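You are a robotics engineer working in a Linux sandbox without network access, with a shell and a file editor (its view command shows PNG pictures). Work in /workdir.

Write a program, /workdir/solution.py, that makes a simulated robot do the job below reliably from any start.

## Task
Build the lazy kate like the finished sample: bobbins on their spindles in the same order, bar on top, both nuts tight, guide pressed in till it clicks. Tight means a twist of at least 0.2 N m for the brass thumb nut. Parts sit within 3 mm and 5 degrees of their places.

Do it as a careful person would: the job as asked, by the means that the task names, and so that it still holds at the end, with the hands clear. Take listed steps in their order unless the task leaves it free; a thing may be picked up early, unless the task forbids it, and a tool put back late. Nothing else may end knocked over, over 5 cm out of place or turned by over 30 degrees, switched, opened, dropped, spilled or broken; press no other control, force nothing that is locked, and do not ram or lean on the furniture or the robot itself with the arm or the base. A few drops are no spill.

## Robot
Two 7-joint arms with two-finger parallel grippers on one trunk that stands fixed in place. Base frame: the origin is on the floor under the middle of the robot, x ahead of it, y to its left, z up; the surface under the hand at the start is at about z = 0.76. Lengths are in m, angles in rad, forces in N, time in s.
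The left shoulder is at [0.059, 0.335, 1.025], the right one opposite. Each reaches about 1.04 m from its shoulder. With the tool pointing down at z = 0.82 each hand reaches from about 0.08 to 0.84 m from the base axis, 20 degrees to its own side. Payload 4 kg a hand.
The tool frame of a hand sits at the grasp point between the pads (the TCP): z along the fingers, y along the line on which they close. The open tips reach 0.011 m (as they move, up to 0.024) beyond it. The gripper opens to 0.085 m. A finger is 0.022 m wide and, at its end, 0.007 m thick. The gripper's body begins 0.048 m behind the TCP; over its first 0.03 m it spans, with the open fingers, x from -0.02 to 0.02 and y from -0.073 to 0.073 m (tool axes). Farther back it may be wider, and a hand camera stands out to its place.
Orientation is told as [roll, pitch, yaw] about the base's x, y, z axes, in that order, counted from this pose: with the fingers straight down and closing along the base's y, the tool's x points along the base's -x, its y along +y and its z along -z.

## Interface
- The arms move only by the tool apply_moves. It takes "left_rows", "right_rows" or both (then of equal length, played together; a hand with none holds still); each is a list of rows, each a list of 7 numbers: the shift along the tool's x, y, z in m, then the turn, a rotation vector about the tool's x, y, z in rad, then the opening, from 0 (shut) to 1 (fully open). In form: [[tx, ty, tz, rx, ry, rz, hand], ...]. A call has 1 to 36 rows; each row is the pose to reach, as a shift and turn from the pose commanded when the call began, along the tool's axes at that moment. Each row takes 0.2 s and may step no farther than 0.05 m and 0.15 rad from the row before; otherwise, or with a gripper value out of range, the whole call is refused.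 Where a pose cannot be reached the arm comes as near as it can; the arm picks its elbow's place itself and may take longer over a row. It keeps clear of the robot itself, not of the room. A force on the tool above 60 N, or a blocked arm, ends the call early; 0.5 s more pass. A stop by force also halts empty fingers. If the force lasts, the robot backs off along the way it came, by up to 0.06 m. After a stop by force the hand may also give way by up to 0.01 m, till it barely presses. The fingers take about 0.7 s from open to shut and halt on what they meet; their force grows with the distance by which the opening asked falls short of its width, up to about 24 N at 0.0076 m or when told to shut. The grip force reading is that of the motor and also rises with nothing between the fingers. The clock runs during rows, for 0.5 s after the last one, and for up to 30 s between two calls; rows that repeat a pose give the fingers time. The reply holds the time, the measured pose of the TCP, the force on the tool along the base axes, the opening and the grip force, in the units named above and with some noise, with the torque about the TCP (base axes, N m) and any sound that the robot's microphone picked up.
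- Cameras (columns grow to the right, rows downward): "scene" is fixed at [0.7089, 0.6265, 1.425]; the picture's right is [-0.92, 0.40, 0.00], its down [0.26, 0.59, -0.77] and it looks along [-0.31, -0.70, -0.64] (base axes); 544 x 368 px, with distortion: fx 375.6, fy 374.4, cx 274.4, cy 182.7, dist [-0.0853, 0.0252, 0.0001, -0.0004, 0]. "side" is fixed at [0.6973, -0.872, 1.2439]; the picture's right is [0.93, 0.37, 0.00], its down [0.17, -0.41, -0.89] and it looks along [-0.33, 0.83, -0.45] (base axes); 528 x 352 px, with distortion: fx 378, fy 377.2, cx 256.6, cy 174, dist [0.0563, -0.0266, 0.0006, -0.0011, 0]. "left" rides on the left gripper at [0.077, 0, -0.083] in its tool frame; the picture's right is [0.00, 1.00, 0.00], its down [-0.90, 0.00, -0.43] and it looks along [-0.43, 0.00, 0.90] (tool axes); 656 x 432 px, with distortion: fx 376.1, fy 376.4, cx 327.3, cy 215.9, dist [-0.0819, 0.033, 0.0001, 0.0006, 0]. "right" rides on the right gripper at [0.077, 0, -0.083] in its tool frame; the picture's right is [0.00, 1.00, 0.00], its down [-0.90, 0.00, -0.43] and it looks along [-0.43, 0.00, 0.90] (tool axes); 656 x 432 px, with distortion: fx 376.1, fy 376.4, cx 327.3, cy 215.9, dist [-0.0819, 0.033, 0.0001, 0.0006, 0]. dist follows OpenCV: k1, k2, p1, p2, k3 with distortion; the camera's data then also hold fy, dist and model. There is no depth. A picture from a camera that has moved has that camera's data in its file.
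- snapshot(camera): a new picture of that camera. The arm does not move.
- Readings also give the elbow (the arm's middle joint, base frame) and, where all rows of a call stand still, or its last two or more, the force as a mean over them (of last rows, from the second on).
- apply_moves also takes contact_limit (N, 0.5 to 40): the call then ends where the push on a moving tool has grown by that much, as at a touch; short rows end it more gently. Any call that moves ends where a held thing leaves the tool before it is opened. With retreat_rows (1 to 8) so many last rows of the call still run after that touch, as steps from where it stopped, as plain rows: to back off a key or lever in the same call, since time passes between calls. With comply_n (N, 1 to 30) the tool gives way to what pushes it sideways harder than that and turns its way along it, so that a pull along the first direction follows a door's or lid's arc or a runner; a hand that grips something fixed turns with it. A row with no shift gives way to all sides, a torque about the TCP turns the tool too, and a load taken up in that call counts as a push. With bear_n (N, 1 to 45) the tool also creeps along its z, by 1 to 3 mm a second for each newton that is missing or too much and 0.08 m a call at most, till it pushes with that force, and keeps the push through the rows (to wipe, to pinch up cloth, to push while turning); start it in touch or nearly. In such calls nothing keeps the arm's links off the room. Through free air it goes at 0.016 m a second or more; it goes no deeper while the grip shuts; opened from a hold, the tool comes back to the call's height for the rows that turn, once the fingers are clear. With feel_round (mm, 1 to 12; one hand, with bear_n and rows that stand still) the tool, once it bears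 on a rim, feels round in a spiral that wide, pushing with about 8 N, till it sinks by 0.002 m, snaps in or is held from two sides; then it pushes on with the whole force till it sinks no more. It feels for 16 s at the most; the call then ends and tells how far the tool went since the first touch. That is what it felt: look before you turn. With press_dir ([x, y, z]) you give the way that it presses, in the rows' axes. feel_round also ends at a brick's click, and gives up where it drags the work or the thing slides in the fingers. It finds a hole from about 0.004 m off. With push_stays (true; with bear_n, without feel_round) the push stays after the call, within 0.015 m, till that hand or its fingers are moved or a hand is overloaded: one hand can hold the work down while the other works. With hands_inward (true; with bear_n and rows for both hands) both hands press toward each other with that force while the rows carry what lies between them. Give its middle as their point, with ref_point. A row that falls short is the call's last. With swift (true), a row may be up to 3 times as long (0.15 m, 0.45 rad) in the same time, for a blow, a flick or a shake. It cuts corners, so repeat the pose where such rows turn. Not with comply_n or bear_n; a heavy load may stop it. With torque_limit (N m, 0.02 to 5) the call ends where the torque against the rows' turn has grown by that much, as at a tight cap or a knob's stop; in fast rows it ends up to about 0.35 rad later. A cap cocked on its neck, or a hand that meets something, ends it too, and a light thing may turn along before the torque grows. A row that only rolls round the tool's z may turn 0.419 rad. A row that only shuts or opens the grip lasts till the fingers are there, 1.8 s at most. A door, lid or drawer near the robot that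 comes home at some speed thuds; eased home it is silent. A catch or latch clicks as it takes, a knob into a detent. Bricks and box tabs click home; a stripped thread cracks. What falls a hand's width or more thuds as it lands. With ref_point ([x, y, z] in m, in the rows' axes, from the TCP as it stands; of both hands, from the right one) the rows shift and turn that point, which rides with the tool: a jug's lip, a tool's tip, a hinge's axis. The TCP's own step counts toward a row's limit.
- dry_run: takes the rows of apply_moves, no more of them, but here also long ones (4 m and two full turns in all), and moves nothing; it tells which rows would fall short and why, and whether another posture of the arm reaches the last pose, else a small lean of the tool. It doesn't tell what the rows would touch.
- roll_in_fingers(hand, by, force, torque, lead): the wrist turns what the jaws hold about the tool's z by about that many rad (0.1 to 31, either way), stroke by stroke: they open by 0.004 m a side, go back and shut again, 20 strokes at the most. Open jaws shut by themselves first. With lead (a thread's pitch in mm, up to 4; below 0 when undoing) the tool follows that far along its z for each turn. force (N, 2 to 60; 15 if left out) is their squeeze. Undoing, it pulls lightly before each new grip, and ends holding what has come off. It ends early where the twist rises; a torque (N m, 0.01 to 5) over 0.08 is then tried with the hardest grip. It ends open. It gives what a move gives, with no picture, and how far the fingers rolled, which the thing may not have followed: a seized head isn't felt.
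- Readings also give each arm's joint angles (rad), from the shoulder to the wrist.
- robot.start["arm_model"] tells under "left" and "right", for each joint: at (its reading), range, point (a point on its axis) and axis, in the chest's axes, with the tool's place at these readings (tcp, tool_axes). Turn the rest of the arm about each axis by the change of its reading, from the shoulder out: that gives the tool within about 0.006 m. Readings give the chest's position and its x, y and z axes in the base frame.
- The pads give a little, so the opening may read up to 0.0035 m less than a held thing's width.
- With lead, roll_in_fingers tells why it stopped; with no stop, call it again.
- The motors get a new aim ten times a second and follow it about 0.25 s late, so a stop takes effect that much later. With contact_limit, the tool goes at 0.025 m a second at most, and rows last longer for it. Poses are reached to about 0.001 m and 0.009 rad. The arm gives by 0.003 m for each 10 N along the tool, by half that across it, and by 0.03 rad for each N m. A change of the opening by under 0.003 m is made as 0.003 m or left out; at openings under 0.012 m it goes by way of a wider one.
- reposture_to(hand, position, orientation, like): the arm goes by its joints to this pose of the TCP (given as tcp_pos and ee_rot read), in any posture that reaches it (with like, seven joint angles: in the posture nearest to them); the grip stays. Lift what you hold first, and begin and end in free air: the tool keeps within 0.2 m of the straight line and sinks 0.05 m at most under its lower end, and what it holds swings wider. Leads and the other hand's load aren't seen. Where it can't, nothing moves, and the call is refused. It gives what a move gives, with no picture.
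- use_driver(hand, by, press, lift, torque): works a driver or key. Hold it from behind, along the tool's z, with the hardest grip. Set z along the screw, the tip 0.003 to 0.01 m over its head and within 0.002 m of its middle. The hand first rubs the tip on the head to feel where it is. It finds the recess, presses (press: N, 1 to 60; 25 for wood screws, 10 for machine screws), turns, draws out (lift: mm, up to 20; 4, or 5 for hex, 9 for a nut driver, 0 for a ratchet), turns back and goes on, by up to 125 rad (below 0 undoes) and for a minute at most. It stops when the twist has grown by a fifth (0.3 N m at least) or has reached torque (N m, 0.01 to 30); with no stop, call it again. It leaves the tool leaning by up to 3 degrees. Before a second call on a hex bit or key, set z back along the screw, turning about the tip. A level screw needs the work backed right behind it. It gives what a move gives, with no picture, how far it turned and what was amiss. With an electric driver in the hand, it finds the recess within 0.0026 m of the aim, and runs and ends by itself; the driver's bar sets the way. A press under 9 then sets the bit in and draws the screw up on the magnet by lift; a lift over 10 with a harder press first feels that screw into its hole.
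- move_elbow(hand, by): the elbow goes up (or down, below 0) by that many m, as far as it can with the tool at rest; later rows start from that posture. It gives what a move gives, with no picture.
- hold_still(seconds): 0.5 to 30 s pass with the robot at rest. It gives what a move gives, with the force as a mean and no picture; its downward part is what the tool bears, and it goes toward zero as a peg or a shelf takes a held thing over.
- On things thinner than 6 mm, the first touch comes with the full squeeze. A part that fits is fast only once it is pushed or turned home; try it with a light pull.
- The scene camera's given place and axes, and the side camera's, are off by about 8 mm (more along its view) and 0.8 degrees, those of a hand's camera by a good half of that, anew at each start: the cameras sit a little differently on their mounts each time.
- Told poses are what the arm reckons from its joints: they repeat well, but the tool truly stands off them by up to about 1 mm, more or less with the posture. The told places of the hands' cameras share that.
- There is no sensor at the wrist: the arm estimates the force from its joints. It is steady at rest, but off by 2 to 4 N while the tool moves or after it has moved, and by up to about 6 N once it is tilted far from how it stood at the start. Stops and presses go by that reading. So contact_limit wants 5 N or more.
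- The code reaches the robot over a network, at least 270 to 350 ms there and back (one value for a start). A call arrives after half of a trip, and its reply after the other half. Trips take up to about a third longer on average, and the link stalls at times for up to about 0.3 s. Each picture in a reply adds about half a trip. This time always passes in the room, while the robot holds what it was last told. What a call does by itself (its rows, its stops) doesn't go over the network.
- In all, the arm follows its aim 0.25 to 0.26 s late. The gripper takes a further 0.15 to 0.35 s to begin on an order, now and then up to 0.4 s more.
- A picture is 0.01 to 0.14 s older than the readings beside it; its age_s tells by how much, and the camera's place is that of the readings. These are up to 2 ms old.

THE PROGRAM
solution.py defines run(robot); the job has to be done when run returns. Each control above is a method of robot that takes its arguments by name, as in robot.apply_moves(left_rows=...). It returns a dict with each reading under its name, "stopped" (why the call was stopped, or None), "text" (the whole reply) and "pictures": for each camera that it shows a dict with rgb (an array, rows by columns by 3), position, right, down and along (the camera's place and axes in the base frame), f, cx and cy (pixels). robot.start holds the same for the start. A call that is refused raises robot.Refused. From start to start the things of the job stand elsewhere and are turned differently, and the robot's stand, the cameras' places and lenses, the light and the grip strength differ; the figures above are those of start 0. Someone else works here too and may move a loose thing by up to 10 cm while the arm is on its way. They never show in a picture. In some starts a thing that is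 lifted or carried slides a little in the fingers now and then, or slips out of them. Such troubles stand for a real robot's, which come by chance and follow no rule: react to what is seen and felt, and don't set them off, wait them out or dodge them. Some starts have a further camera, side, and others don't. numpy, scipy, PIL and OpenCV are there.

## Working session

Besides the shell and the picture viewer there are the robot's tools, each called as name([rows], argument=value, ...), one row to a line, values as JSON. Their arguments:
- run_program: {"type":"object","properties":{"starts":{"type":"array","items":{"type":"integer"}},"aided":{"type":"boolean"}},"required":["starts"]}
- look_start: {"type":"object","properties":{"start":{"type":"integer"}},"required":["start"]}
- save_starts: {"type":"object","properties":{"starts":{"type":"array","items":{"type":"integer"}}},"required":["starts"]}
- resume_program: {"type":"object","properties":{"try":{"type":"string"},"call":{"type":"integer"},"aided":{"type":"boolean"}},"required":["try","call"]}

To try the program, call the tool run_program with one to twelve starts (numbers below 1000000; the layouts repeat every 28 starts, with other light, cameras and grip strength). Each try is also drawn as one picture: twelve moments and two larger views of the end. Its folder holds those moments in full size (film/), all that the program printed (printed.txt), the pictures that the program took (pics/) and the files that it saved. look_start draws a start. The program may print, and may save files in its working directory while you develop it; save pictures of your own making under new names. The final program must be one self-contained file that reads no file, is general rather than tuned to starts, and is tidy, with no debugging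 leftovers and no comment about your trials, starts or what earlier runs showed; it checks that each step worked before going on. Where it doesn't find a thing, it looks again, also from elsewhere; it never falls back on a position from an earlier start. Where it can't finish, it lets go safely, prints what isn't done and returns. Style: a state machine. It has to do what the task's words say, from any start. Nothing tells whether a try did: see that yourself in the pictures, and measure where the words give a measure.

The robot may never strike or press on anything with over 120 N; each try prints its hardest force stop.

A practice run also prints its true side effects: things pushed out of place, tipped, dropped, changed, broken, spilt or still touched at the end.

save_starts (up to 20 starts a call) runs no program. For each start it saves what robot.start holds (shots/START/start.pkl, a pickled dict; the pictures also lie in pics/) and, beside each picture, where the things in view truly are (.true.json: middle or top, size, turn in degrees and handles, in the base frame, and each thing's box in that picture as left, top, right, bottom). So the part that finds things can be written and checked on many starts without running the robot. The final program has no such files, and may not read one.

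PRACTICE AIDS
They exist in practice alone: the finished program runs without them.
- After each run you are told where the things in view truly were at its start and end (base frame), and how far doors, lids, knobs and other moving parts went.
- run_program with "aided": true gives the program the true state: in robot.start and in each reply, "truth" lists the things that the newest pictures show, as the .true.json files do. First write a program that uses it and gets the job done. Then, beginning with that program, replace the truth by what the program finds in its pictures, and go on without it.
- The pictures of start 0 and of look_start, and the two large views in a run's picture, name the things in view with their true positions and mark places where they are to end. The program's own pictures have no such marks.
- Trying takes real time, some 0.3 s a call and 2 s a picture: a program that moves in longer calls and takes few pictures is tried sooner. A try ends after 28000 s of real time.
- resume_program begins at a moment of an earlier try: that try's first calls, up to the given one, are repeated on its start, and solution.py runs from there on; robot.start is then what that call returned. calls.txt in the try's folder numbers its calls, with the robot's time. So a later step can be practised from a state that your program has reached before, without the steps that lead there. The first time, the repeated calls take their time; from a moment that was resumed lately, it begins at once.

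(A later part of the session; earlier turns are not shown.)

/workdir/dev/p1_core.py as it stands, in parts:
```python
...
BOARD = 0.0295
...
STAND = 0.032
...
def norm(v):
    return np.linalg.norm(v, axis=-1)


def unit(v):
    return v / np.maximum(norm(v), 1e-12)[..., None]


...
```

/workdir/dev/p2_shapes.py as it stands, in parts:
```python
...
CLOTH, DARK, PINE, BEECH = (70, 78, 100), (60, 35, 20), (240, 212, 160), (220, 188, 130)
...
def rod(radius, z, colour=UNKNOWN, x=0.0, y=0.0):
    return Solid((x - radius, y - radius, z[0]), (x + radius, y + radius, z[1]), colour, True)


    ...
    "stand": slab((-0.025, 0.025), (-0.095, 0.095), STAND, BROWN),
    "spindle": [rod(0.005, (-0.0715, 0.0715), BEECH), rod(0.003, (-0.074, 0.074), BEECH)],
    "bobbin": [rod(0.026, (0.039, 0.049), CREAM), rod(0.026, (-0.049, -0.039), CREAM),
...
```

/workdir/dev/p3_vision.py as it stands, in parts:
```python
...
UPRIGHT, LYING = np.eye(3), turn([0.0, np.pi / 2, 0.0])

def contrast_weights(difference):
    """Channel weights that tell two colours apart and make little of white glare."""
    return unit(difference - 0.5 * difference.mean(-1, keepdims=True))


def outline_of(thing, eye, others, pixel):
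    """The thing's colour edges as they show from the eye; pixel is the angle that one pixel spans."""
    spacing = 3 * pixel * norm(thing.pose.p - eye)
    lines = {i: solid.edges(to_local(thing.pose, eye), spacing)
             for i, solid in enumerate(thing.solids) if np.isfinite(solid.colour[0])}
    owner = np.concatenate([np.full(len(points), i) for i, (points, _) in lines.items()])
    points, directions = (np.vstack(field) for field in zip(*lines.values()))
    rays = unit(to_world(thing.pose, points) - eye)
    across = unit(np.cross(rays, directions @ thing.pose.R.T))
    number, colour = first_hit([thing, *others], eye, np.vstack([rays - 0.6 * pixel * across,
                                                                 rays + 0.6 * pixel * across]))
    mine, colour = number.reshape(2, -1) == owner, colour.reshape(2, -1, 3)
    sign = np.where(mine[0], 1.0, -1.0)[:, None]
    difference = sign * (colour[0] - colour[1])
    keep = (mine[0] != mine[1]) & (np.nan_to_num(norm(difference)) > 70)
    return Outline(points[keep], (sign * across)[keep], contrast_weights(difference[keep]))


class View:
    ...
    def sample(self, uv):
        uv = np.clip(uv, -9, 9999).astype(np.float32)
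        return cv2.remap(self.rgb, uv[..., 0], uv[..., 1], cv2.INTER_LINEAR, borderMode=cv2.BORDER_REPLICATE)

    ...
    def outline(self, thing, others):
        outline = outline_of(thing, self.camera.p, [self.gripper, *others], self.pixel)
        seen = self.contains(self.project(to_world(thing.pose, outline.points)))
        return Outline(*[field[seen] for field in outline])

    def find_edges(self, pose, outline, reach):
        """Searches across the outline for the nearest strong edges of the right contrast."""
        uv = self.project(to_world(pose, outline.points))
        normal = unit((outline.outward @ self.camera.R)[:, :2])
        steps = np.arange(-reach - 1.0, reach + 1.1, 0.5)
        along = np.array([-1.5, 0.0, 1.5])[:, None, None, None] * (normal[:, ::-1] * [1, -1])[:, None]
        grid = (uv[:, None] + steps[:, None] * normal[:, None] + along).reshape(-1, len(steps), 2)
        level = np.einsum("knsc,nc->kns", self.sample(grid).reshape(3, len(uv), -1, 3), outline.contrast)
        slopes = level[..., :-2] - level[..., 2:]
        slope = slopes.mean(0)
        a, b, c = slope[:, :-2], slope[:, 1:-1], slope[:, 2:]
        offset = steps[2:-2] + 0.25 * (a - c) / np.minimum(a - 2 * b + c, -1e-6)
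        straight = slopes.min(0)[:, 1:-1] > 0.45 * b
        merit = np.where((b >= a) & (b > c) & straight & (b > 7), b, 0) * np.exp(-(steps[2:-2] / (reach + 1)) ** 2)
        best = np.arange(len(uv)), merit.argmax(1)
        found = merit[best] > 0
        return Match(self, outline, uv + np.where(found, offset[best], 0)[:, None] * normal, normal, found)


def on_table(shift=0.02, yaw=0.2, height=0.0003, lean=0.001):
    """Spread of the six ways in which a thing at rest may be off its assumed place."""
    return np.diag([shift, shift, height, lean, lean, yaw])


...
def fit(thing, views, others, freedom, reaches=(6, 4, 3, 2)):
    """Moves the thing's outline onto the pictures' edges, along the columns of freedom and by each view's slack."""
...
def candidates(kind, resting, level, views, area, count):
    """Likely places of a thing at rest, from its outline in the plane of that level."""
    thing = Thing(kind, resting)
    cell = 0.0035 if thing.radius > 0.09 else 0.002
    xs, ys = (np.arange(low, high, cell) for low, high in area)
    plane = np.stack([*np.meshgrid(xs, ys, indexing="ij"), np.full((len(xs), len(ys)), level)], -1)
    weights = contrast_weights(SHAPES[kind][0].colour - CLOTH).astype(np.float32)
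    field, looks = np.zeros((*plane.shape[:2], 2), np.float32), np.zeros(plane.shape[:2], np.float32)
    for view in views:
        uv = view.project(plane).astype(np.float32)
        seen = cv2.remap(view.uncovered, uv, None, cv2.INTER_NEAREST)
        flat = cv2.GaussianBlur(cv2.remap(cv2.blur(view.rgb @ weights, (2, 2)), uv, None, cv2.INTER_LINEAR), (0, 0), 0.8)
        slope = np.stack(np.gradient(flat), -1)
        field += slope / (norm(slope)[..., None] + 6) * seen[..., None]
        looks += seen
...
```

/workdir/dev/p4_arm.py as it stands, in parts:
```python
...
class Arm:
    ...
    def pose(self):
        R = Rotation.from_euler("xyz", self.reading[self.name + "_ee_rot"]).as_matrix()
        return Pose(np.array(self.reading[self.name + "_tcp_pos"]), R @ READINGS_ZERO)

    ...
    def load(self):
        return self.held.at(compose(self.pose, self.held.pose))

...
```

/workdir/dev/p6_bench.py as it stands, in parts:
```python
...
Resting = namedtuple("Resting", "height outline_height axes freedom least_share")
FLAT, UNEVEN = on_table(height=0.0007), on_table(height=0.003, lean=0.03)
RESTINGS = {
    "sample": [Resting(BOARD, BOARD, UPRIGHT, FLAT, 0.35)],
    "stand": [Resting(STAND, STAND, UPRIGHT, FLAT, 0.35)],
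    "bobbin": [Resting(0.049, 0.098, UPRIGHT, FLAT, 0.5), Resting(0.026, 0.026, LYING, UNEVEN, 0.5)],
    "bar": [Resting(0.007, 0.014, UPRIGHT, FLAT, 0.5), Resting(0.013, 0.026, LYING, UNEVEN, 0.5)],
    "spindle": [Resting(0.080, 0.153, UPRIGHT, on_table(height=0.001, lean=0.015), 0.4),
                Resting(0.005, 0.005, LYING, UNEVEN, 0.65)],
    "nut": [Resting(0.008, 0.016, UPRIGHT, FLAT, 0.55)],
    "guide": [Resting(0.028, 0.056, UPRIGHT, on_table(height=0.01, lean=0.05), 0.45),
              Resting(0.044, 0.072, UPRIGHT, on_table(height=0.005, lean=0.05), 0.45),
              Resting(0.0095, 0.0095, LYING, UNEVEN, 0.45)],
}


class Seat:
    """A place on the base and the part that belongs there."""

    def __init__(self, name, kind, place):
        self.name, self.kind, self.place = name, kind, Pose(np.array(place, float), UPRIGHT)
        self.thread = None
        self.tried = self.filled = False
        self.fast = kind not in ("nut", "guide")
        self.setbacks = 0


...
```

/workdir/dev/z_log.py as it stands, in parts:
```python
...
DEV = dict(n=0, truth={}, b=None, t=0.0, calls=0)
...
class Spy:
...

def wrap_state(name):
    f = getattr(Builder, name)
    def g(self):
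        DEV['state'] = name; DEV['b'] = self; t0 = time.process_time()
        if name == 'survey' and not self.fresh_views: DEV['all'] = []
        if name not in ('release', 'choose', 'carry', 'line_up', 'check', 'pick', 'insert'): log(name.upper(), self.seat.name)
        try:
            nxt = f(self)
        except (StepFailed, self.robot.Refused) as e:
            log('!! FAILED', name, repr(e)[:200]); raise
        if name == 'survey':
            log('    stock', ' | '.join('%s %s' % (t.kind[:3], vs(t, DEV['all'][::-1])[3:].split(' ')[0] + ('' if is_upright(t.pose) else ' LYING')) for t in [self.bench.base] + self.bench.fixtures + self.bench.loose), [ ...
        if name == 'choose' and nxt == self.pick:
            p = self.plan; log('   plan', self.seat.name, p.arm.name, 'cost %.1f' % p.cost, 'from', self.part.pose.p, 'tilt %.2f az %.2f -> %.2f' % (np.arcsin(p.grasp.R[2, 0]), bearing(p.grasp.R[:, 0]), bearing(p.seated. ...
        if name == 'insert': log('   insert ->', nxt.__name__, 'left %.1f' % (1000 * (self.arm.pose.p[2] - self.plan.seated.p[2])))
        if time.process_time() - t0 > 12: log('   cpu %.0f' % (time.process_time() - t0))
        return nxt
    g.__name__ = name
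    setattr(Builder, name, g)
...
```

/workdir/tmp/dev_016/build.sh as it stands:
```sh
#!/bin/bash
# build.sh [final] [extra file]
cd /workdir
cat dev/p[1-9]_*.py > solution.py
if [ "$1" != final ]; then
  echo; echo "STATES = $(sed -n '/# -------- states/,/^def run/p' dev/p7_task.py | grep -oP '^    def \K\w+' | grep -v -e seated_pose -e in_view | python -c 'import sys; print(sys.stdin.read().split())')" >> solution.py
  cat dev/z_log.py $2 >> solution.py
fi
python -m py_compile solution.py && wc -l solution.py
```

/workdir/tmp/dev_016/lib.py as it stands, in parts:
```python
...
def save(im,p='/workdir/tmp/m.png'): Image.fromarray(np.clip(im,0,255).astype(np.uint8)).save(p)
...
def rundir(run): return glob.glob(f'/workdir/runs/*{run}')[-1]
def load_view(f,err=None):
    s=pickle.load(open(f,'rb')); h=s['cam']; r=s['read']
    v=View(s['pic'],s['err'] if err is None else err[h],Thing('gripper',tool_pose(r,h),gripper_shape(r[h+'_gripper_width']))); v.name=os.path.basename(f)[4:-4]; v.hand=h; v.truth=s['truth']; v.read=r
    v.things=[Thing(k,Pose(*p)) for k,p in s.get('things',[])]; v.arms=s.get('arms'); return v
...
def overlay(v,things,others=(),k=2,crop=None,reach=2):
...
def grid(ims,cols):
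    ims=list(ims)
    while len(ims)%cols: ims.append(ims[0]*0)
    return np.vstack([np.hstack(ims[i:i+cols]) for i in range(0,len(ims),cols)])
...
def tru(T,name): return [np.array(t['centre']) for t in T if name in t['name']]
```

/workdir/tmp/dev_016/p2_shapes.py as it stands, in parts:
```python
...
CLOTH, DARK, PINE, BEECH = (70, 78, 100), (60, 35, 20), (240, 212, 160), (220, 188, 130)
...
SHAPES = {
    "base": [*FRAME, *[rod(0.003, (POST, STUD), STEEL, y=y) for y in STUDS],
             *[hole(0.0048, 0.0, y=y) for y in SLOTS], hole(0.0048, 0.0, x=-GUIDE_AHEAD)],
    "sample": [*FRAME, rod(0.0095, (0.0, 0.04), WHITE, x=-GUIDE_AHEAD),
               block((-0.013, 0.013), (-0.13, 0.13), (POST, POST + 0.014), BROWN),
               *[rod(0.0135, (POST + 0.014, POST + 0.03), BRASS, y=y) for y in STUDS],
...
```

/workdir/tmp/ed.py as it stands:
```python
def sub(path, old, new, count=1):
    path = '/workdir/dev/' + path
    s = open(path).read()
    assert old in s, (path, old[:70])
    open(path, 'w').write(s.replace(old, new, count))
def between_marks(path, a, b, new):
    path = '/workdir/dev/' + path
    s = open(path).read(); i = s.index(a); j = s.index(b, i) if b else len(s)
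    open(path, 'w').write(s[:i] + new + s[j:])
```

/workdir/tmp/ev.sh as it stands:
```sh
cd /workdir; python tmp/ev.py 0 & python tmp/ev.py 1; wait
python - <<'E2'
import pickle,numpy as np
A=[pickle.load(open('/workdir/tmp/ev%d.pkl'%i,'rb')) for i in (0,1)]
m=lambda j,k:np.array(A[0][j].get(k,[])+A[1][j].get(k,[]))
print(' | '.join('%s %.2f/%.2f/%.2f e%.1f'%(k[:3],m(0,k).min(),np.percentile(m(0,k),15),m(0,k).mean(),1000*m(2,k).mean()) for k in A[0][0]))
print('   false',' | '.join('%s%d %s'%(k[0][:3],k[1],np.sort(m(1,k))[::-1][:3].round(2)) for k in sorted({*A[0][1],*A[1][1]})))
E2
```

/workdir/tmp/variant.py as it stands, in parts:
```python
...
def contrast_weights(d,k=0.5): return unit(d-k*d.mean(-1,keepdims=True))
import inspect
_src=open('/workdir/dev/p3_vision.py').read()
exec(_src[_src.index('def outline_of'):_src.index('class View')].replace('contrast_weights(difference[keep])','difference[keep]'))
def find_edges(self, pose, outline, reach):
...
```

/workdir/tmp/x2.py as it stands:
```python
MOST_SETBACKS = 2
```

```bash
cd /workdir && python - <<'EOF'
exec(open('/workdir/tmp/ed.py').read())
sub('p3_vision.py', '''def contrast_weights(difference):
    """Channel weights that tell two colours apart and make little of white glare."""
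    return unit(difference - 0.5 * difference.mean(-1, keepdims=True))
''', '''def hue_part(difference, share):
    """A difference of colours less that share of its grey, which changes with glare and shade."""
    return difference - share * difference.mean(-1, keepdims=True)
''')
sub('p3_vision.py', '(np.nan_to_num(norm(difference)) > 70)', '(np.nan_to_num(norm(hue_part(difference, 0.7))) > 40)')
sub('p3_vision.py', 'contrast_weights(difference[keep])', 'difference[keep]')
sub('p3_vision.py', '''        level = np.einsum("knsc,nc->kns", self.sample(grid).reshape(3, len(uv), -1, 3), outline.contrast)
        slopes = level[..., :-2] - level[..., 2:]
''', '''        weights = np.stack([unit(hue_part(outline.contrast, 0.5)), 1.3 * unit(hue_part(outline.contrast, 1.0))], -1)
        level = self.sample(grid).reshape(3, len(uv), -1, 3) @ weights
        slopes = (level[:, :, :-2] - level[:, :, 2:]).max(-1)
''')
sub('p3_vision.py', 'contrast_weights(SHAPES[kind][0].colour - CLOTH)', 'unit(hue_part(SHAPES[kind][0].colour - CLOTH, 0.5))')
EOF
echo "" > tmp/variant.py; bash tmp/ev.sh; python tmp/t5.py | sed 's/side \([^ ]*\) [^ ]*/\1/g'
```

```text
sam 0.78/0.78/0.81 e1.0 | sta 0.92/0.95/0.97 e1.1 | spi 0.83/0.97/0.98 e1.2 | bob 0.86/0.92/0.94 e1.1 | bar 0.83/0.87/0.91 e1.8 | nut 0.93/0.94/0.95 e0.8 | gui 0.72/0.85/0.88 e1.9
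   false bob0 [0.] | gui0 [0.41 0.   0.  ] | gui1 [0. 0. 0.] | gui2 [0.69 0.42 0.  ] | nut0 [0.] | spi0 [0. 0. 0.] | spi1 [0.53 0.5  0.5 ]
(19, 20) own 0.98/101 (2.7,1.3,-0.4) 0.82/293 | spindle 0.95 err (0.6,2.0,1.0) tilt 0.4
(25, 26) own 0.89/223 (1.8,2.4,0.6) 0.87/246 | spindle 0.93 err (0.9,2.1,1.0) tilt 0.9
(34, 35, 36) own 0.92/116 (1.1,0.6,0.1) 0.79/354 0.85/226 | spindle 0.94 err (0.1,0.1,1.1) tilt 0.5
(40, 41, 42) own 0.99/76 (1.7,2.9,-0.5) 0.88/219 0.87/103 | bobbin 0.95 err (2.2,2.5,-1.0) tilt 0.8
(46, 47, 48) own 0.83/126 (0.9,0.9,-1.1) 0.87/246 0.84/283 | bobbin 0.79 err (-1.4,0.4,0.8) tilt 0.5
(52, 53) own 0.99/80 (1.0,1.0,-1.1) 0.85/243 | bobbin 0.68 err (-0.6,0.6,0.2) tilt 0.5
(57, 58, 59) own 0.96/52 (2.2,1.5,0.3) 0.92/133 0.89/110 | bar 0.78 err (1.7,1.1,-0.1) tilt 0.6
(63, 64) own 0.84/165 (0.9,0.7,0.1) 0.71/153 | nut 0.85 err (0.2,-0.8,0.6) tilt 0.0
(68, 69) own 0.85/112 (1.2,1.1,0.5) 0.72/211 | nut 0.97 err (0.2,0.7,0.2) tilt 0.8
(71, 72, 73) own 0.86/65 (1.2,1.1,-0.8) 0.69/211 0.82/49 | nut 0.87 err (-0.2,0.2,-0.3) tilt 11.9
(74, 75, 76) own 0.87/55 (1.2,1.3,0.2) 0.81/86 0.78/260 | nut 0.84 err (0.4,-0.0,-0.7) tilt 2.0
(77, 78, 79) own 0.82/67 (1.2,1.2,0.4) 0.87/109 0.83/109 | nut 0.90 err (0.7,-0.2,-1.0) tilt 11.2
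(80, 81, 82) own 0.92/59 (1.0,1.1,-0.2) 0.84/91 0.87/139 | nut 0.91 err (1.5,0.5,-1.0) tilt 0.9
```

```bash
cd /workdir && python - <<'EOF'
exec(open('/workdir/tmp/ed.py').read())
between_marks('p6_bench.py', 'RESTINGS = {', 'class Seat', '''RESTINGS = {
    "sample": [Resting(BOARD, BOARD, UPRIGHT, FLAT, 0.45)],
    "stand": [Resting(STAND, STAND, UPRIGHT, FLAT, 0.5)],
    "bobbin": [Resting(0.049, 0.098, UPRIGHT, FLAT, 0.6), Resting(0.026, 0.026, LYING, UNEVEN, 0.55)],
    "bar": [Resting(0.007, 0.014, UPRIGHT, FLAT, 0.55), Resting(0.013, 0.026, LYING, UNEVEN, 0.55)],
    "spindle": [Resting(0.080, 0.153, UPRIGHT, on_table(height=0.001, lean=0.015), 0.55),
                Resting(0.005, 0.005, LYING, UNEVEN, 0.7)],
    "nut": [Resting(0.008, 0.016, UPRIGHT, FLAT, 0.6)],
    "guide": [Resting(0.028, 0.056, UPRIGHT, on_table(height=0.01, lean=0.05), 0.5),
              Resting(0.044, 0.072, UPRIGHT, on_table(height=0.005, lean=0.05), 0.5),
              Resting(0.0095, 0.0095, LYING, UNEVEN, 0.55)],
}


''')
sub('z_log.py', '''def wrap_state(name):''', '''class Dumper(pickle.Pickler):
    def persistent_id(self, o):
        if isinstance(o, Spy): return 'robot'
        if isinstance(o, type) and globals().get(o.__name__) is o and o.__module__ == __name__: return o.__name__
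        if isinstance(o, Exception): return 'none'


def restore(b, path):
    class Loader(pickle.Unpickler):
        def persistent_load(self, k): return b.robot if k == 'robot' else None if k == 'none' else globals()[k]
    b.__dict__.update(Loader(open(path, 'rb')).load()); name = path.rsplit('/', 1)[1][10:-4]
    DEV['calls'] = int(path.rsplit('/', 1)[1][5:9]); b.get_ready = getattr(b, name)


def wrap_state(name):''')
sub('z_log.py', '''        if name == 'survey' and not self.fresh_views''', '''        if name in ('choose', 'line_up', 'recover', 'insert', 'fasten', 'press'):
            for a in self.arms: a.reading = {k: v for k, v in a.reading.items() if k != 'pictures'}
            Dumper(open('state%04d_%s.pkl' % (DEV['calls'], name), 'wb')).dump({k: v for k, v in self.__dict__.items() if k != 'get_ready'})
        if name == 'survey' and not self.fresh_views''')
EOF
(python tmp/f.py 0 > tmp/o0 &  python tmp/f.py 1 > tmp/o1; wait); cat tmp/o0 tmp/o1; echo "MOST_SETBACKS = 3" > tmp/x2.py; dev/build.sh dev tmp/x2.py
```

```text
113 sam 1.0 sta 1.6 bob 1.9 bob 1.3 bob 0.8 bar 1.7 spi 0.6 spi 0.5 spi 0.5 nut 0.9 nut 1.1 gui 2.2 10 [1, 1, 1] 2.2+12.6s
116 sam 0.5 sta 1.3 bob 0.9 bob 1.2 bob 1.1 bar 1.2 spi 1.6 spi 1.1 spi 0.9 nut 0.6 nut 0.3 gui 1.7 10 [1, 1, 1] 2.3+10.6s
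119 sam 0.4 sta 1.4 bob 1.2 bob 1.2 bob 1.0 bar 2.2 spi 1.0 spi 1.4 spi 1.0 nut 0.5 nut 0.8 gui 1.9 10 [1, 1, 1] 2.0+13.0s
122 sam 1.8 sta 1.4 bob 2.3 bob 1.0 bob 2.4 bar 2.2 spi 2.3 spi 1.3 spi 6.8 nut 1.3 nut 0.6 gui 3.3 10 [1, 1, 1] 1.8+12.4s
126 sam 0.5 sta 0.8 bob 0.9 bob 1.0 bob 1.1 bar 1.7 spi 208.1 spi 309.9 spi 211.3 nut 1.1 nut 0.7 gui 3.7 10 [1, 1, 1] 1.7+14.2s
130 sam 1.7 sta 0.6 bob 1.6 bob 0.9 bob 1.4 bar 2.1 spi 0.9 spi 1.1 spi 0.9 nut 0.8 nut 0.9 gui 0.9 10 [1, 1, 1] 2.1+11.7s
114 sam 1.0 sta 0.8 bob 1.3 bob 0.7 bob 0.5 bar 1.3 spi 0.6 spi 0.7 spi 0.7 nut 1.0 nut 0.9 gui 0.8 10 [1, 1, 1] 2.0+11.9s
117 sam 0.5 sta 0.7 bob 1.4 bob 1.8 bob 0.7 bar 2.5 spi 1.5 spi 1.2 spi 0.9 nut 0.7 nut 0.4 gui 2.3 10 [1, 1, 1] 2.0+14.4s
120 sam 0.6 sta 0.5 bob 0.9 bob 0.9 bob 0.7 bar 1.6 spi 0.8 spi 0.4 spi 0.3 nut 0.6 nut 0.9 gui 1.5 10 [1, 1, 1] 2.1+11.9s
124 sam 1.3 sta 1.5 bob 1.5 bob 0.4 bob 1.5 bar 2.3 spi 1.0 spi 1.2 spi 0.9 nut 0.7 nut 0.8 gui 0.8 10 [1, 1, 1] 1.7+11.4s
128 sam 1.3 sta 1.0 bob 1.0 bob 1.0 bob 1.6 bar 1.8 spi 1.2 spi 1.2 spi 1.7 nut 0.8 nut 0.5 gui 2.4 10 [1, 1, 1] 1.8+10.5s
139 sam 1.8 sta 0.8 bob 0.8 bob 0.5 bob 1.5 bar 1.6 spi 1.2 spi 1.3 spi 0.9 nut 0.3 nut 1.9 gui 1.6 10 [1, 1, 1] 1.8+12.4s

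1618 solution.py
```

run_program(starts=[0,30,4,27], aided=true)

```text
start 0: the program ran to its end; ended at 364 s after 207 calls; force stops 0; side effects: none; picture: runs/019_start0/film.png
truly, at the start (base frame, m): wooden spindle middle [0.628, 0.303, 0.84], turned -73.0 degrees; red bobbin middle [0.496, 0.077, 0.809], turned 10.0 degrees; wooden spindle middle [0.642, 0.255, 0.84], turned -73.0 degrees; yellow bobbin middle [0.484, 0.208, 0.809], turned -56.0 degrees; wooden spindle middle [0.657, 0.207, 0.84], turned -73.0 degrees; blue bobbin middle [0.468, 0.305, 0.809], turned -171.0 degrees; top bar middle [0.484, -0.348, 0.767], turned -90.0 degrees; brass thumb nut middle [0.513, -0.178, 0.768], turned -10.0 degrees; brass thumb nut middle [0.462, -0.038, 0.768], turned -155.0 degrees; white thread guide middle [0.564, 0.222, 0.788], turned -47.0 degrees; lazy kate base middle [0.613, -0.06, 0.842], turned -90.0 degrees; finished sample kate middle [0.633, -0.365, 0.854], turned -90.0 degrees; spindle stand middle [0.65, 0.231, 0.776], turned -73.0 degrees
truly, at the end (base frame, m): wooden spindle middle [0.628, 0.303, 0.84], turned -73.0 degrees; red bobbin middle [0.496, 0.077, 0.809], turned 10.0 degrees; wooden spindle middle [0.642, 0.255, 0.84], turned -73.0 degrees; yellow bobbin middle [0.484, 0.208, 0.809], turned -56.0 degrees; wooden spindle middle [0.657, 0.207, 0.84], turned -73.0 degrees; blue bobbin middle [0.468, 0.305, 0.809], turned -171.0 degrees; top bar middle [0.484, -0.348, 0.767], turned -90.0 degrees; brass thumb nut middle [0.513, -0.178, 0.768], turned -10.0 degrees; brass thumb nut middle [0.462, -0.038, 0.768], turned -155.0 degrees; white thread guide middle [0.564, 0.222, 0.788], turned -47.0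 degrees; finished sample kate middle [0.633, -0.365, 0.854], turned -90.0 degrees; ball winder crank middle [0.76, -0.47, 0.823], turned to 0.0 degrees (shut 0.0, open 360.0); spindle stand middle [0.65, 0.231, 0.776], turned -73.0 degrees
truly, parts that move: ball winder crank turns from 0 (shut) to 360 (open) degrees: 0 at the start, 0 to 0 on the way, 0 at the end; ball winder chuck turns from 0 (shut) to 360 (open) degrees: 0 at the start, 0 to 0 on the way, 0 at the end; ball winder guide arm turns from 0 (shut) to 75 (open) degrees: 0 at the start, 0 to 0 on the way, 0 at the end
right spindle: the part is not where it was
right spindle: the part is not where it was
right spindle: the part is not where it was
right spindle: the part is not where it was
Not done: right spindle, middle spindle, left spindle, right bobbin, middle bobbin, left bobbin, top bar, right nut, left nut, thread guide
..........

start 30: the program ran to its end; ended at 356 s after 209 calls; force stops 0; side effects: none; picture: runs/019_start30/film.png
truly, at the start (base frame, m): wooden spindle middle [0.698, 0.366, 0.84], turned -91.0 degrees; red bobbin middle [0.685, 0.492, 0.809], turned -81.0 degrees; wooden spindle middle [0.697, 0.316, 0.84], turned -91.0 degrees; yellow bobbin middle [0.607, 0.407, 0.809], turned -159.0 degrees; wooden spindle middle [0.695, 0.266, 0.84], turned -91.0 degrees; blue bobbin middle [0.615, 0.303, 0.809], turned 33.0 degrees; top bar middle [0.624, -0.298, 0.767], turned -74.0 degrees; brass thumb nut middle [0.624, 0.076, 0.768], turned -155.0 degrees; brass thumb nut middle [0.665, -0.078, 0.768], turned -176.0 degrees; white thread guide middle [0.617, 0.148, 0.788], turned -87.0 degrees; spindle stand middle [0.696, 0.291, 0.776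], turned -91.0 degrees; lazy kate base middle [0.764, 0.04, 0.842], turned -90.0 degrees
truly, at the end (base frame, m): wooden spindle middle [0.698, 0.366, 0.84], turned -91.0 degrees; red bobbin middle [0.685, 0.492, 0.809], turned -81.0 degrees; wooden spindle middle [0.697, 0.316, 0.84], turned -91.0 degrees; yellow bobbin middle [0.607, 0.407, 0.809], turned -159.0 degrees; wooden spindle middle [0.695, 0.266, 0.84], turned -91.0 degrees; blue bobbin middle [0.615, 0.303, 0.809], turned 33.0 degrees; top bar middle [0.624, -0.298, 0.767], turned -74.0 degrees; brass thumb nut middle [0.624, 0.076, 0.768], turned -155.0 degrees; brass thumb nut middle [0.665, -0.078, 0.768], turned -176.0 degrees; white thread guide middle [0.617, 0.148, 0.788], turned -87.0 degrees; spindle stand middle [0.696, 0.291, 0.776], turned -91.0 degrees
truly, parts that move: ball winder crank turns from 0 (shut) to 360 (open) degrees: 0 at the start, 0 to 0 on the way, 0 at the end; ball winder chuck turns from 0 (shut) to 360 (open) degrees: 0 at the start, 0 to 0 on the way, 0 at the end; ball winder guide arm turns from 0 (shut) to 75 (open) degrees: 0 at the start, 0 to 0 on the way, 0 at the end
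right spindle: the part is not where it was
right spindle: the part is not where it was
right spindle: the part is not where it was
right spindle: the part is not where it was
Not done: right spindle, middle spindle, left spindle, right bobbin, middle bobbin, left bobbin, top bar, right nut, left nut, thread guide
..........

start 4: the program ran to its end; ended at 364 s after 208 calls; force stops 0; side effects: none; picture: runs/019_start4/film.png
truly, at the start (base frame, m): wooden spindle middle [0.639, 0.293, 0.84], turned -95.0 degrees; red bobbin middle [0.466, 0.095, 0.809], turned -68.0 degrees; wooden spindle middle [0.635, 0.243, 0.84], turned -95.0 degrees; yellow bobbin middle [0.443, 0.304, 0.809], turned -64.0 degrees; wooden spindle middle [0.631, 0.193, 0.84], turned -95.0 degrees; blue bobbin middle [0.523, 0.224, 0.809], turned -86.0 degrees; top bar middle [0.486, -0.373, 0.767], turned 74.0 degrees; brass thumb nut middle [0.509, -0.114, 0.768], turned -127.0 degrees; brass thumb nut middle [0.516, -0.205, 0.768], turned -56.0 degrees; white thread guide middle [0.663, 0.213, 0.804], turned 89.0 degrees; spindle stand middle [0.633, 0.218, 0.776], turned -95.0 degrees; finished sample kate middle [0.634, -0.365, 0.854], turned -90.0 degrees; lazy kate base middle [0.614, -0.06, 0.842], turned -90.0 degrees
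truly, at the end (base frame, m): wooden spindle middle [0.639, 0.293, 0.84], turned -95.0 degrees; red bobbin middle [0.466, 0.095, 0.809], turned -68.0 degrees; wooden spindle middle [0.635, 0.243, 0.84], turned -95.0 degrees; yellow bobbin middle [0.443, 0.304, 0.809], turned -64.0 degrees; wooden spindle middle [0.631, 0.193, 0.84], turned -95.0 degrees; blue bobbin middle [0.523, 0.224, 0.809], turned -86.0 degrees; top bar middle [0.486, -0.373, 0.767], turned 74.0 degrees; brass thumb nut middle [0.509, -0.114, 0.768], turned -127.0 degrees; brass thumb nut middle [0.516, -0.205, 0.768], turned -56.0 degrees; white thread guide middle [0.663, 0.213, 0.804], turned 89.0 degrees; finished sample kate middle [0.634, -0.365, 0.854], turned -90.0 degrees; ball winder crank middle [0.76, -0.47, 0.823], turned to 0.0 degrees (shut 0.0, open 360.0); spindle stand middle [0.633, 0.218, 0.776], turned -95.0 degrees
truly, parts that move: ball winder crank turns from 0 (shut) to 360 (open) degrees: 0 at the start, 0 to 0 on the way, 0 at the end; ball winder chuck turns from 0 (shut) to 360 (open) degrees: 0 at the start, 0 to 0 on the way, 0 at the end; ball winder guide arm turns from 0 (shut) to 75 (open) degrees: 0 at the start, 0 to 0 on the way, 0 at the end
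right spindle: the part is not where it was
right spindle: the part is not where it was
right spindle: the part is not where it was
right spindle: the part is not where it was
Not done: right spindle, middle spindle, left spindle, right bobbin, middle bobbin, left bobbin, top bar, right nut, left nut, thread guide
..........

start 27: the program ran to its end; ended at 360 s after 208 calls; force stops 0; side effects: none; picture: runs/019_start27/film.png
truly, at the start (base frame, m): wooden spindle middle [0.705, 0.273, 0.84], turned -84.0 degrees; red bobbin middle [0.585, 0.179, 0.809], turned -105.0 degrees; wooden spindle middle [0.711, 0.224, 0.84], turned -84.0 degrees; yellow bobbin middle [0.604, 0.333, 0.809], turned 34.0 degrees; wooden spindle middle [0.716, 0.174, 0.84], turned -84.0 degrees; blue bobbin middle [0.566, 0.088, 0.809], turned -154.0 degrees; top bar middle [0.572, -0.304, 0.767], turned -94.0 degrees; brass thumb nut middle [0.627, -0.449, 0.768], turned 13.0 degrees; brass thumb nut middle [0.595, -0.115, 0.768], turned 172.0 degrees; white thread guide middle [0.647, 0.135, 0.769], turned 97.0 degrees; lazy kate base middle [0.713, -0.06, 0.842], turned -90.0 degrees; finished sample kate middle [0.733, -0.365, 0.854], turned -90.0 degrees; spindle stand middle [0.713, 0.199, 0.776], turned -84.0 degrees
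truly, at the end (base frame, m): wooden spindle middle [0.705, 0.273, 0.84], turned -84.0 degrees; red bobbin middle [0.585, 0.179, 0.809], turned -105.0 degrees; wooden spindle middle [0.711, 0.224, 0.84], turned -84.0 degrees; yellow bobbin middle [0.604, 0.333, 0.809], turned 34.0 degrees; wooden spindle middle [0.716, 0.174, 0.84], turned -84.0 degrees; blue bobbin middle [0.566, 0.088, 0.809], turned -154.0 degrees; top bar middle [0.572, -0.304, 0.767], turned -94.0 degrees; brass thumb nut middle [0.627, -0.449, 0.768], turned 13.0 degrees; brass thumb nut middle [0.595, -0.115, 0.768], turned 172.0 degrees; white thread guide middle [0.647, 0.135, 0.769], turned 97.0 degrees; finished sample kate middle [0.733, -0.365, 0.854], turned -90.0 degrees
truly, parts that move: ball winder crank turns from 0 (shut) to 360 (open) degrees: 0 at the start, 0 to 0 on the way, 0 at the end
right spindle: the part is not where it was
right spindle: the part is not where it was
right spindle: the part is not where it was
right spindle: the part is not where it was
Not done: right spindle, middle spindle, left spindle, right bobbin, middle bobbin, left bobbin, top bar, right nut, left nut, thread guide
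..........
```

```bash
cd /workdir; for s in 0 30 4 27; do grep -m2 ' pick ' runs/019_start$s/log.txt | cut -c1-150; done; cat > tmp/t7.py <<'EOF'
exec(open('/workdir/dev/lib.py').read())
ims=[]
for run in ('019_start0','019_start30','019_start4','019_start27'):
    v=load_view(sorted(glob.glob(rundir(run)+'/snap*_pick.pkl'))[0]); g=v.gripper
    t=min([t for t in v.things if t.kind=='spindle'],key=lambda t:norm((t.pose.p-g.pose.p)[:2]))
    ims.append(overlay(v,[t],v.things,2,(t.pose.p,(440,400))))
save(grid(ims,4))
EOF
python tmp/t7.py
```

```text
[68 125s]    pick spindle [18] share 0.00 n0 moved (0.0,0.0,0.0) err(-1.0,-0.2,-0.0) tilt 0/0.0
[68 125s] !! FAILED pick StepFailed('the part is not where it was')
[68 124s]    pick spindle [18] share 0.00 n0 moved (0.0,0.0,0.0) err(1.2,1.2,0.3) tilt 0/0.1
[68 124s] !! FAILED pick StepFailed('the part is not where it was')
[68 124s]    pick spindle [18] share 0.00 n0 moved (0.0,0.0,0.0) err(-0.4,-0.9,-0.1) tilt 0/0.1
[68 124s] !! FAILED pick StepFailed('the part is not where it was')
[68 123s]    pick spindle [18] share 0.00 n0 moved (0.0,0.0,0.0) err(0.2,0.9,0.0) tilt 0/0.1
[68 123s] !! FAILED pick StepFailed('the part is not where it was')
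```

View /workdir/tmp/m.png

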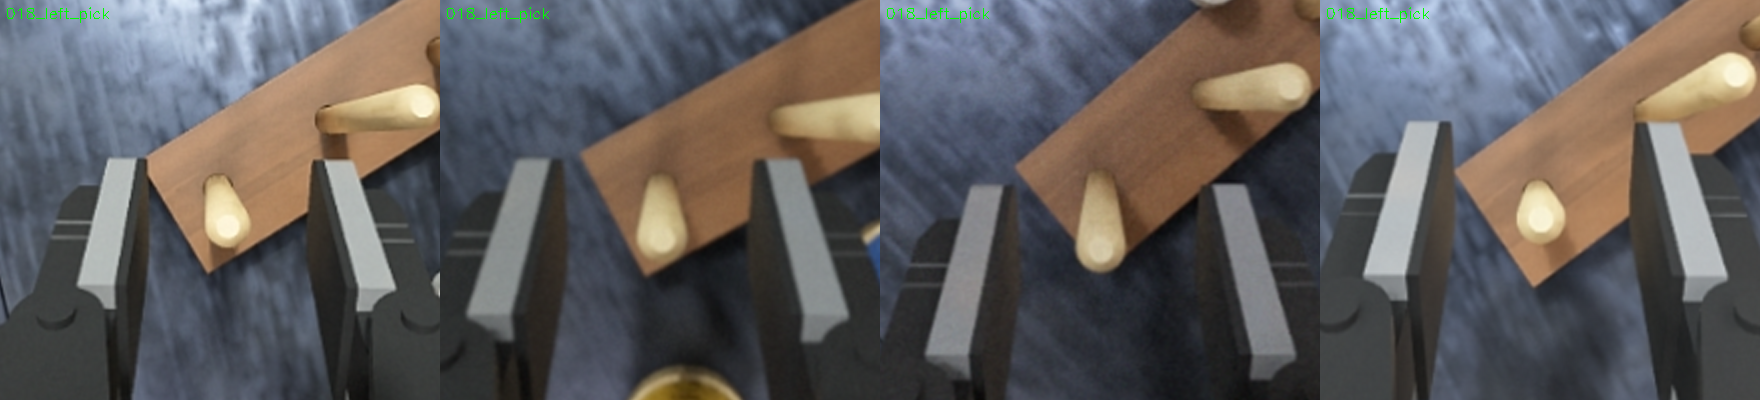

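```bash
cd /workdir && python - <<'EOF'
exec(open('/workdir/tmp/ed.py').read())
sub('p2_shapes.py', '''    "spindle": [rod(0.005, (-0.0715, 0.0715), BEECH), rod(0.003, (-0.074, 0.074), BEECH)],''',
 '''    "spindle": [rod(0.005, (-0.025, 0.025), BEECH), rod(0.003, (-0.074, 0.074), BEECH),
                *[rod(0.005, (end * 0.025, end * 0.0715), PINE) for end in (-1, 1)]],''')
EOF
cat > tmp/t8.py <<'EOF'
exec(open('/workdir/dev/lib.py').read())
NAMES = dict(spindle='wooden spindle', bobbin='bobbin', bar='top bar', nut='thumb nut', guide='thread guide')
out=[]
for f in sorted(glob.glob('/workdir/runs/01[689]*/snap*_pick.pkl')):
    v=load_view(f); g=v.gripper
    t=min([t for t in v.things if t.kind in NAMES],key=lambda t:norm((t.pose.p-g.pose.p)[:2]))
    r=fit(t,[v],[o for o in v.things if o is not t],on_table(0.003,0.001,0.0005,0.003),(10,5,3,2))
    out.append('%s %.2f/%d %.1f'%(t.kind[:3],r.share,r.points,1000*min([norm(c-r.pose.p) for c in tru(v.truth,NAMES[t.kind])]+[1])))
print(' | '.join(out))
EOF
python tmp/t8.py; bash tmp/ev.sh; python tmp/t5.py | head -3 | sed 's/side \([^ ]*\) [^ ]*/\1/g'
```

```text
spi 0.75/91 2.1 | spi 0.75/91 2.9 | spi 0.70/89 1.8 | spi 0.80/88 1.8 | spi 1.00/91 1.3 | spi 0.00/0 42.9 | spi 0.94/64 0.9 | spi 0.00/0 47.3 | spi 0.33/20 33.1 | spi 0.99/88 1.5 | spi 0.99/86 1.3 | spi 1.00/88 1.3 | spi 1.00/88 1.8 | spi 1.00/69 1.5 | spi 0.00/0 35.6 | spi 0.93/91 2.2 | spi 0.78/93 3.1 | spi 0.76/89 2.6 | bob 1.00/95 1.3 | bob 1.00/113 0.8 | bob 1.00/112 0.9 | bar 0.98/124 1.6 | nut 0.92/148 0.9 | nut 0.90/147 0.3 | spi 0.99/81 0.9 | spi 1.00/80 0.8 | spi 0.95/81 0.8 | spi 1.00/81 0.2 | spi 1.00/70 1.4 | spi 1.00/69 1.6 | spi 1.00/70 1.4 | spi 1.00/69 1.1 | spi 0.98/86 1.5 | spi 0.99/89 2.0 | spi 1.00/89 1.8 | spi 1.00/90 2.2 | spi 0.99/91 1.0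 | spi 0.96/91 0.9 | spi 0.93/90 0.9 | spi 0.91/92 0.8
sam 0.78/0.78/0.81 e1.0 | sta 0.90/0.95/0.96 e1.1 | spi 0.52/0.61/0.71 e1.3 | bob 0.86/0.92/0.94 e1.1 | bar 0.83/0.87/0.91 e1.8 | nut 0.93/0.94/0.95 e0.8 | gui 0.72/0.85/0.88 e1.9
   false bob0 [0.] | gui0 [0.45 0.   0.  ] | gui1 [0. 0. 0.] | gui2 [0.69 0.42 0.  ] | nut0 [0.] | spi0 [0. 0. 0.] | spi1 [0.49 0.   0.  ]
(19, 20) own 0.98/101 (2.7,1.3,-0.4) 0.82/293 | spindle 0.96 err (0.6,2.0,1.2) tilt 0.4
(25, 26) own 0.88/223 (1.8,2.4,0.6) 0.89/271 | spindle 0.92 err (0.9,2.0,0.9) tilt 1.0
(34, 35, 36) own 0.92/116 (1.1,0.6,0.1) 0.79/428 0.86/258 | spindle 0.93 err (0.2,0.1,1.1) tilt 0.6
```

```bash
cd /workdir && python - <<'EOF'
exec(open('/workdir/tmp/ed.py').read())
between_marks('p2_shapes.py', '    "spindle": [', '    "bobbin": [', '''    "spindle": [rod(0.005, (-0.0715, 0.03), BEECH), rod(0.005, (0.03, 0.0715), PINE), rod(0.003, (-0.074, 0.074), BEECH)],
''')
sub('p6_bench.py', 'lean=0.015), 0.55)', 'lean=0.015), 0.5)')
EOF
python tmp/t8.py; bash tmp/ev.sh; dev/build.sh dev tmp/x2.py
```

```text
spi 1.00/61 2.1 | spi 1.00/61 2.8 | spi 0.93/57 2.9 | spi 1.00/56 1.8 | spi 0.96/57 1.9 | spi 0.00/0 42.9 | spi 0.95/58 0.8 | spi 0.00/0 47.3 | spi 0.27/19 33.4 | spi 1.00/60 1.5 | spi 0.98/60 1.6 | spi 1.00/60 1.3 | spi 1.00/60 1.9 | spi 1.00/61 1.6 | spi 0.00/0 35.6 | spi 1.00/61 2.2 | spi 1.00/61 2.9 | spi 0.96/57 2.6 | bob 1.00/95 1.3 | bob 1.00/113 0.8 | bob 1.00/112 0.9 | bar 0.98/124 1.6 | nut 0.92/148 0.9 | nut 0.90/147 0.3 | spi 0.98/57 0.8 | spi 1.00/57 0.8 | spi 0.96/57 0.7 | spi 1.00/57 0.1 | spi 1.00/61 1.4 | spi 1.00/60 1.5 | spi 1.00/61 1.3 | spi 1.00/62 1.1 | spi 0.97/60 1.5 | spi 0.98/61 2.1 | spi 1.00/61 2.0 | spi 1.00/61 2.3 | spi 1.00/59 1.1 | spi 1.00/59 1.0 | spi 1.00/59 1.0 | spi 1.00/60 0.7
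sam 0.78/0.78/0.81 e1.0 | sta 0.90/0.95/0.97 e1.1 | spi 0.75/0.87/0.95 e1.0 | bob 0.86/0.92/0.94 e1.1 | bar 0.83/0.87/0.91 e1.8 | nut 0.93/0.94/0.95 e0.8 | gui 0.72/0.85/0.88 e1.9
   false bob0 [0.] | gui0 [0.41 0.   0.  ] | gui1 [0. 0. 0.] | gui2 [0.69 0.42 0.  ] | nut0 [0.] | spi0 [0. 0. 0.] | spi1 [0.51 0.5  0.47]

1618 solution.py
```

run_program(starts=[0,30], aided=true)

```text
start 0: the program ran to its end; ended at 1339 s after 610 calls; force stops 0; side effects: none; picture: runs/020_start0/film.png
truly, at the start (base frame, m): wooden spindle middle [0.628, 0.303, 0.84], turned -73.0 degrees; red bobbin middle [0.496, 0.077, 0.809], turned 10.0 degrees; wooden spindle middle [0.642, 0.255, 0.84], turned -73.0 degrees; yellow bobbin middle [0.484, 0.208, 0.809], turned -56.0 degrees; wooden spindle middle [0.657, 0.207, 0.84], turned -73.0 degrees; blue bobbin middle [0.468, 0.305, 0.809], turned -171.0 degrees; top bar middle [0.484, -0.348, 0.767], turned -90.0 degrees; brass thumb nut middle [0.513, -0.178, 0.768], turned -10.0 degrees; brass thumb nut middle [0.462, -0.038, 0.768], turned -155.0 degrees; white thread guide middle [0.564, 0.222, 0.788], turned -47.0 degrees; lazy kate base middle [0.613, -0.06, 0.842], turned -90.0 degrees; finished sample kate middle [0.633, -0.365, 0.854], turned -90.0 degrees; spindle stand middle [0.65, 0.231, 0.776], turned -73.0 degrees
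truly, at the end (base frame, m): wooden spindle middle [0.635, -0.128, 0.843], turned -75.0 degrees; red bobbin middle [0.635, 0.009, 0.838], turned 13.0 degrees; wooden spindle middle [0.635, -0.06, 0.843], turned -75.0 degrees; yellow bobbin middle [0.636, -0.06, 0.838], turned -62.0 degrees; wooden spindle middle [0.635, 0.008, 0.843], turned -49.0 degrees; blue bobbin middle [0.635, -0.127, 0.838], turned -167.0 degrees; top bar middle [0.636, -0.06, 0.904], turned -90.0 degrees; brass thumb nut middle [0.635, 0.055, 0.919], turned -26.0 degrees; brass thumb nut middle [0.635, -0.175, 0.919], turned -172.0 degrees; white thread guide middle [0.577, -0.06, 0.801], turned -66.0 degrees; finished sample kate middle [0.633, -0.365, 0.854], turned -90.0 degrees; ball winder crank middle [0.76, -0.47, 0.823], turned to 0.0 degrees (shut 0.0, open 360.0); spindle stand middle [0.649, 0.231, 0.776], turned -73.0 degrees
truly, parts that move: ball winder crank turns from 0 (shut) to 360 (open) degrees: 0 at the start, 0 to 0 on the way, 0 at the end; ball winder chuck turns from 0 (shut) to 360 (open) degrees: 0 at the start, 0 to 0 on the way, 0 at the end
left nut: the nut slipped out of the fingers
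The lazy kate is built.
..........

start 30: the program ran to its end; ended at 2362 s after 1053 calls; force stops 0; side effects: none; picture: runs/020_start30/film.png
truly, at the start (base frame, m): wooden spindle middle [0.698, 0.366, 0.84], turned -91.0 degrees; red bobbin middle [0.685, 0.492, 0.809], turned -81.0 degrees; wooden spindle middle [0.697, 0.316, 0.84], turned -91.0 degrees; yellow bobbin middle [0.607, 0.407, 0.809], turned -159.0 degrees; wooden spindle middle [0.695, 0.266, 0.84], turned -91.0 degrees; blue bobbin middle [0.615, 0.303, 0.809], turned 33.0 degrees; top bar middle [0.624, -0.298, 0.767], turned -74.0 degrees; brass thumb nut middle [0.624, 0.076, 0.768], turned -155.0 degrees; brass thumb nut middle [0.665, -0.078, 0.768], turned -176.0 degrees; white thread guide middle [0.617, 0.148, 0.788], turned -87.0 degrees; spindle stand middle [0.696, 0.291, 0.776], turned -91.0 degrees; lazy kate base middle [0.764, 0.04, 0.842], turned -90.0 degrees
truly, at the end (base frame, m): wooden spindle middle [0.784, -0.029, 0.843], turned -84.0 degrees; red bobbin middle [0.784, 0.106, 0.838], turned -142.0 degrees; wooden spindle middle [0.784, 0.107, 0.843], turned -77.0 degrees; yellow bobbin middle [0.785, 0.04, 0.838], turned 135.0 degrees; wooden spindle middle [0.784, 0.039, 0.843], turned -153.0 degrees; blue bobbin middle [0.783, -0.03, 0.838], turned -50.0 degrees; top bar middle [0.785, 0.039, 0.904], turned -90.0 degrees; brass thumb nut middle [0.784, -0.076, 0.919], turned 156.0 degrees; brass thumb nut middle [0.785, 0.154, 0.919], turned 149.0 degrees; white thread guide middle [0.726, 0.039, 0.801], turned -89.0 degrees; spindle stand middle [0.696, 0.291, 0.776], turned -91.0 degrees
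truly, parts that move: ball winder crank turns from 0 (shut) to 360 (open) degrees: 0 at the start, 0 to 0 on the way, 0 at the end; ball winder chuck turns from 0 (shut) to 360 (open) degrees: 0 at the start, 0 to 0 on the way, 0 at the end; ball winder guide arm turns from 0 (shut) to 75 (open) degrees: 0 at the start, 0 to 0 on the way, 0 at the end
middle spindle: there is no clear way for the right hand
left spindle: there is no clear way for the right hand
right bobbin: there is no clear way for the right hand
right nut: the nut does not get tight
The lazy kate is built.
..........
```

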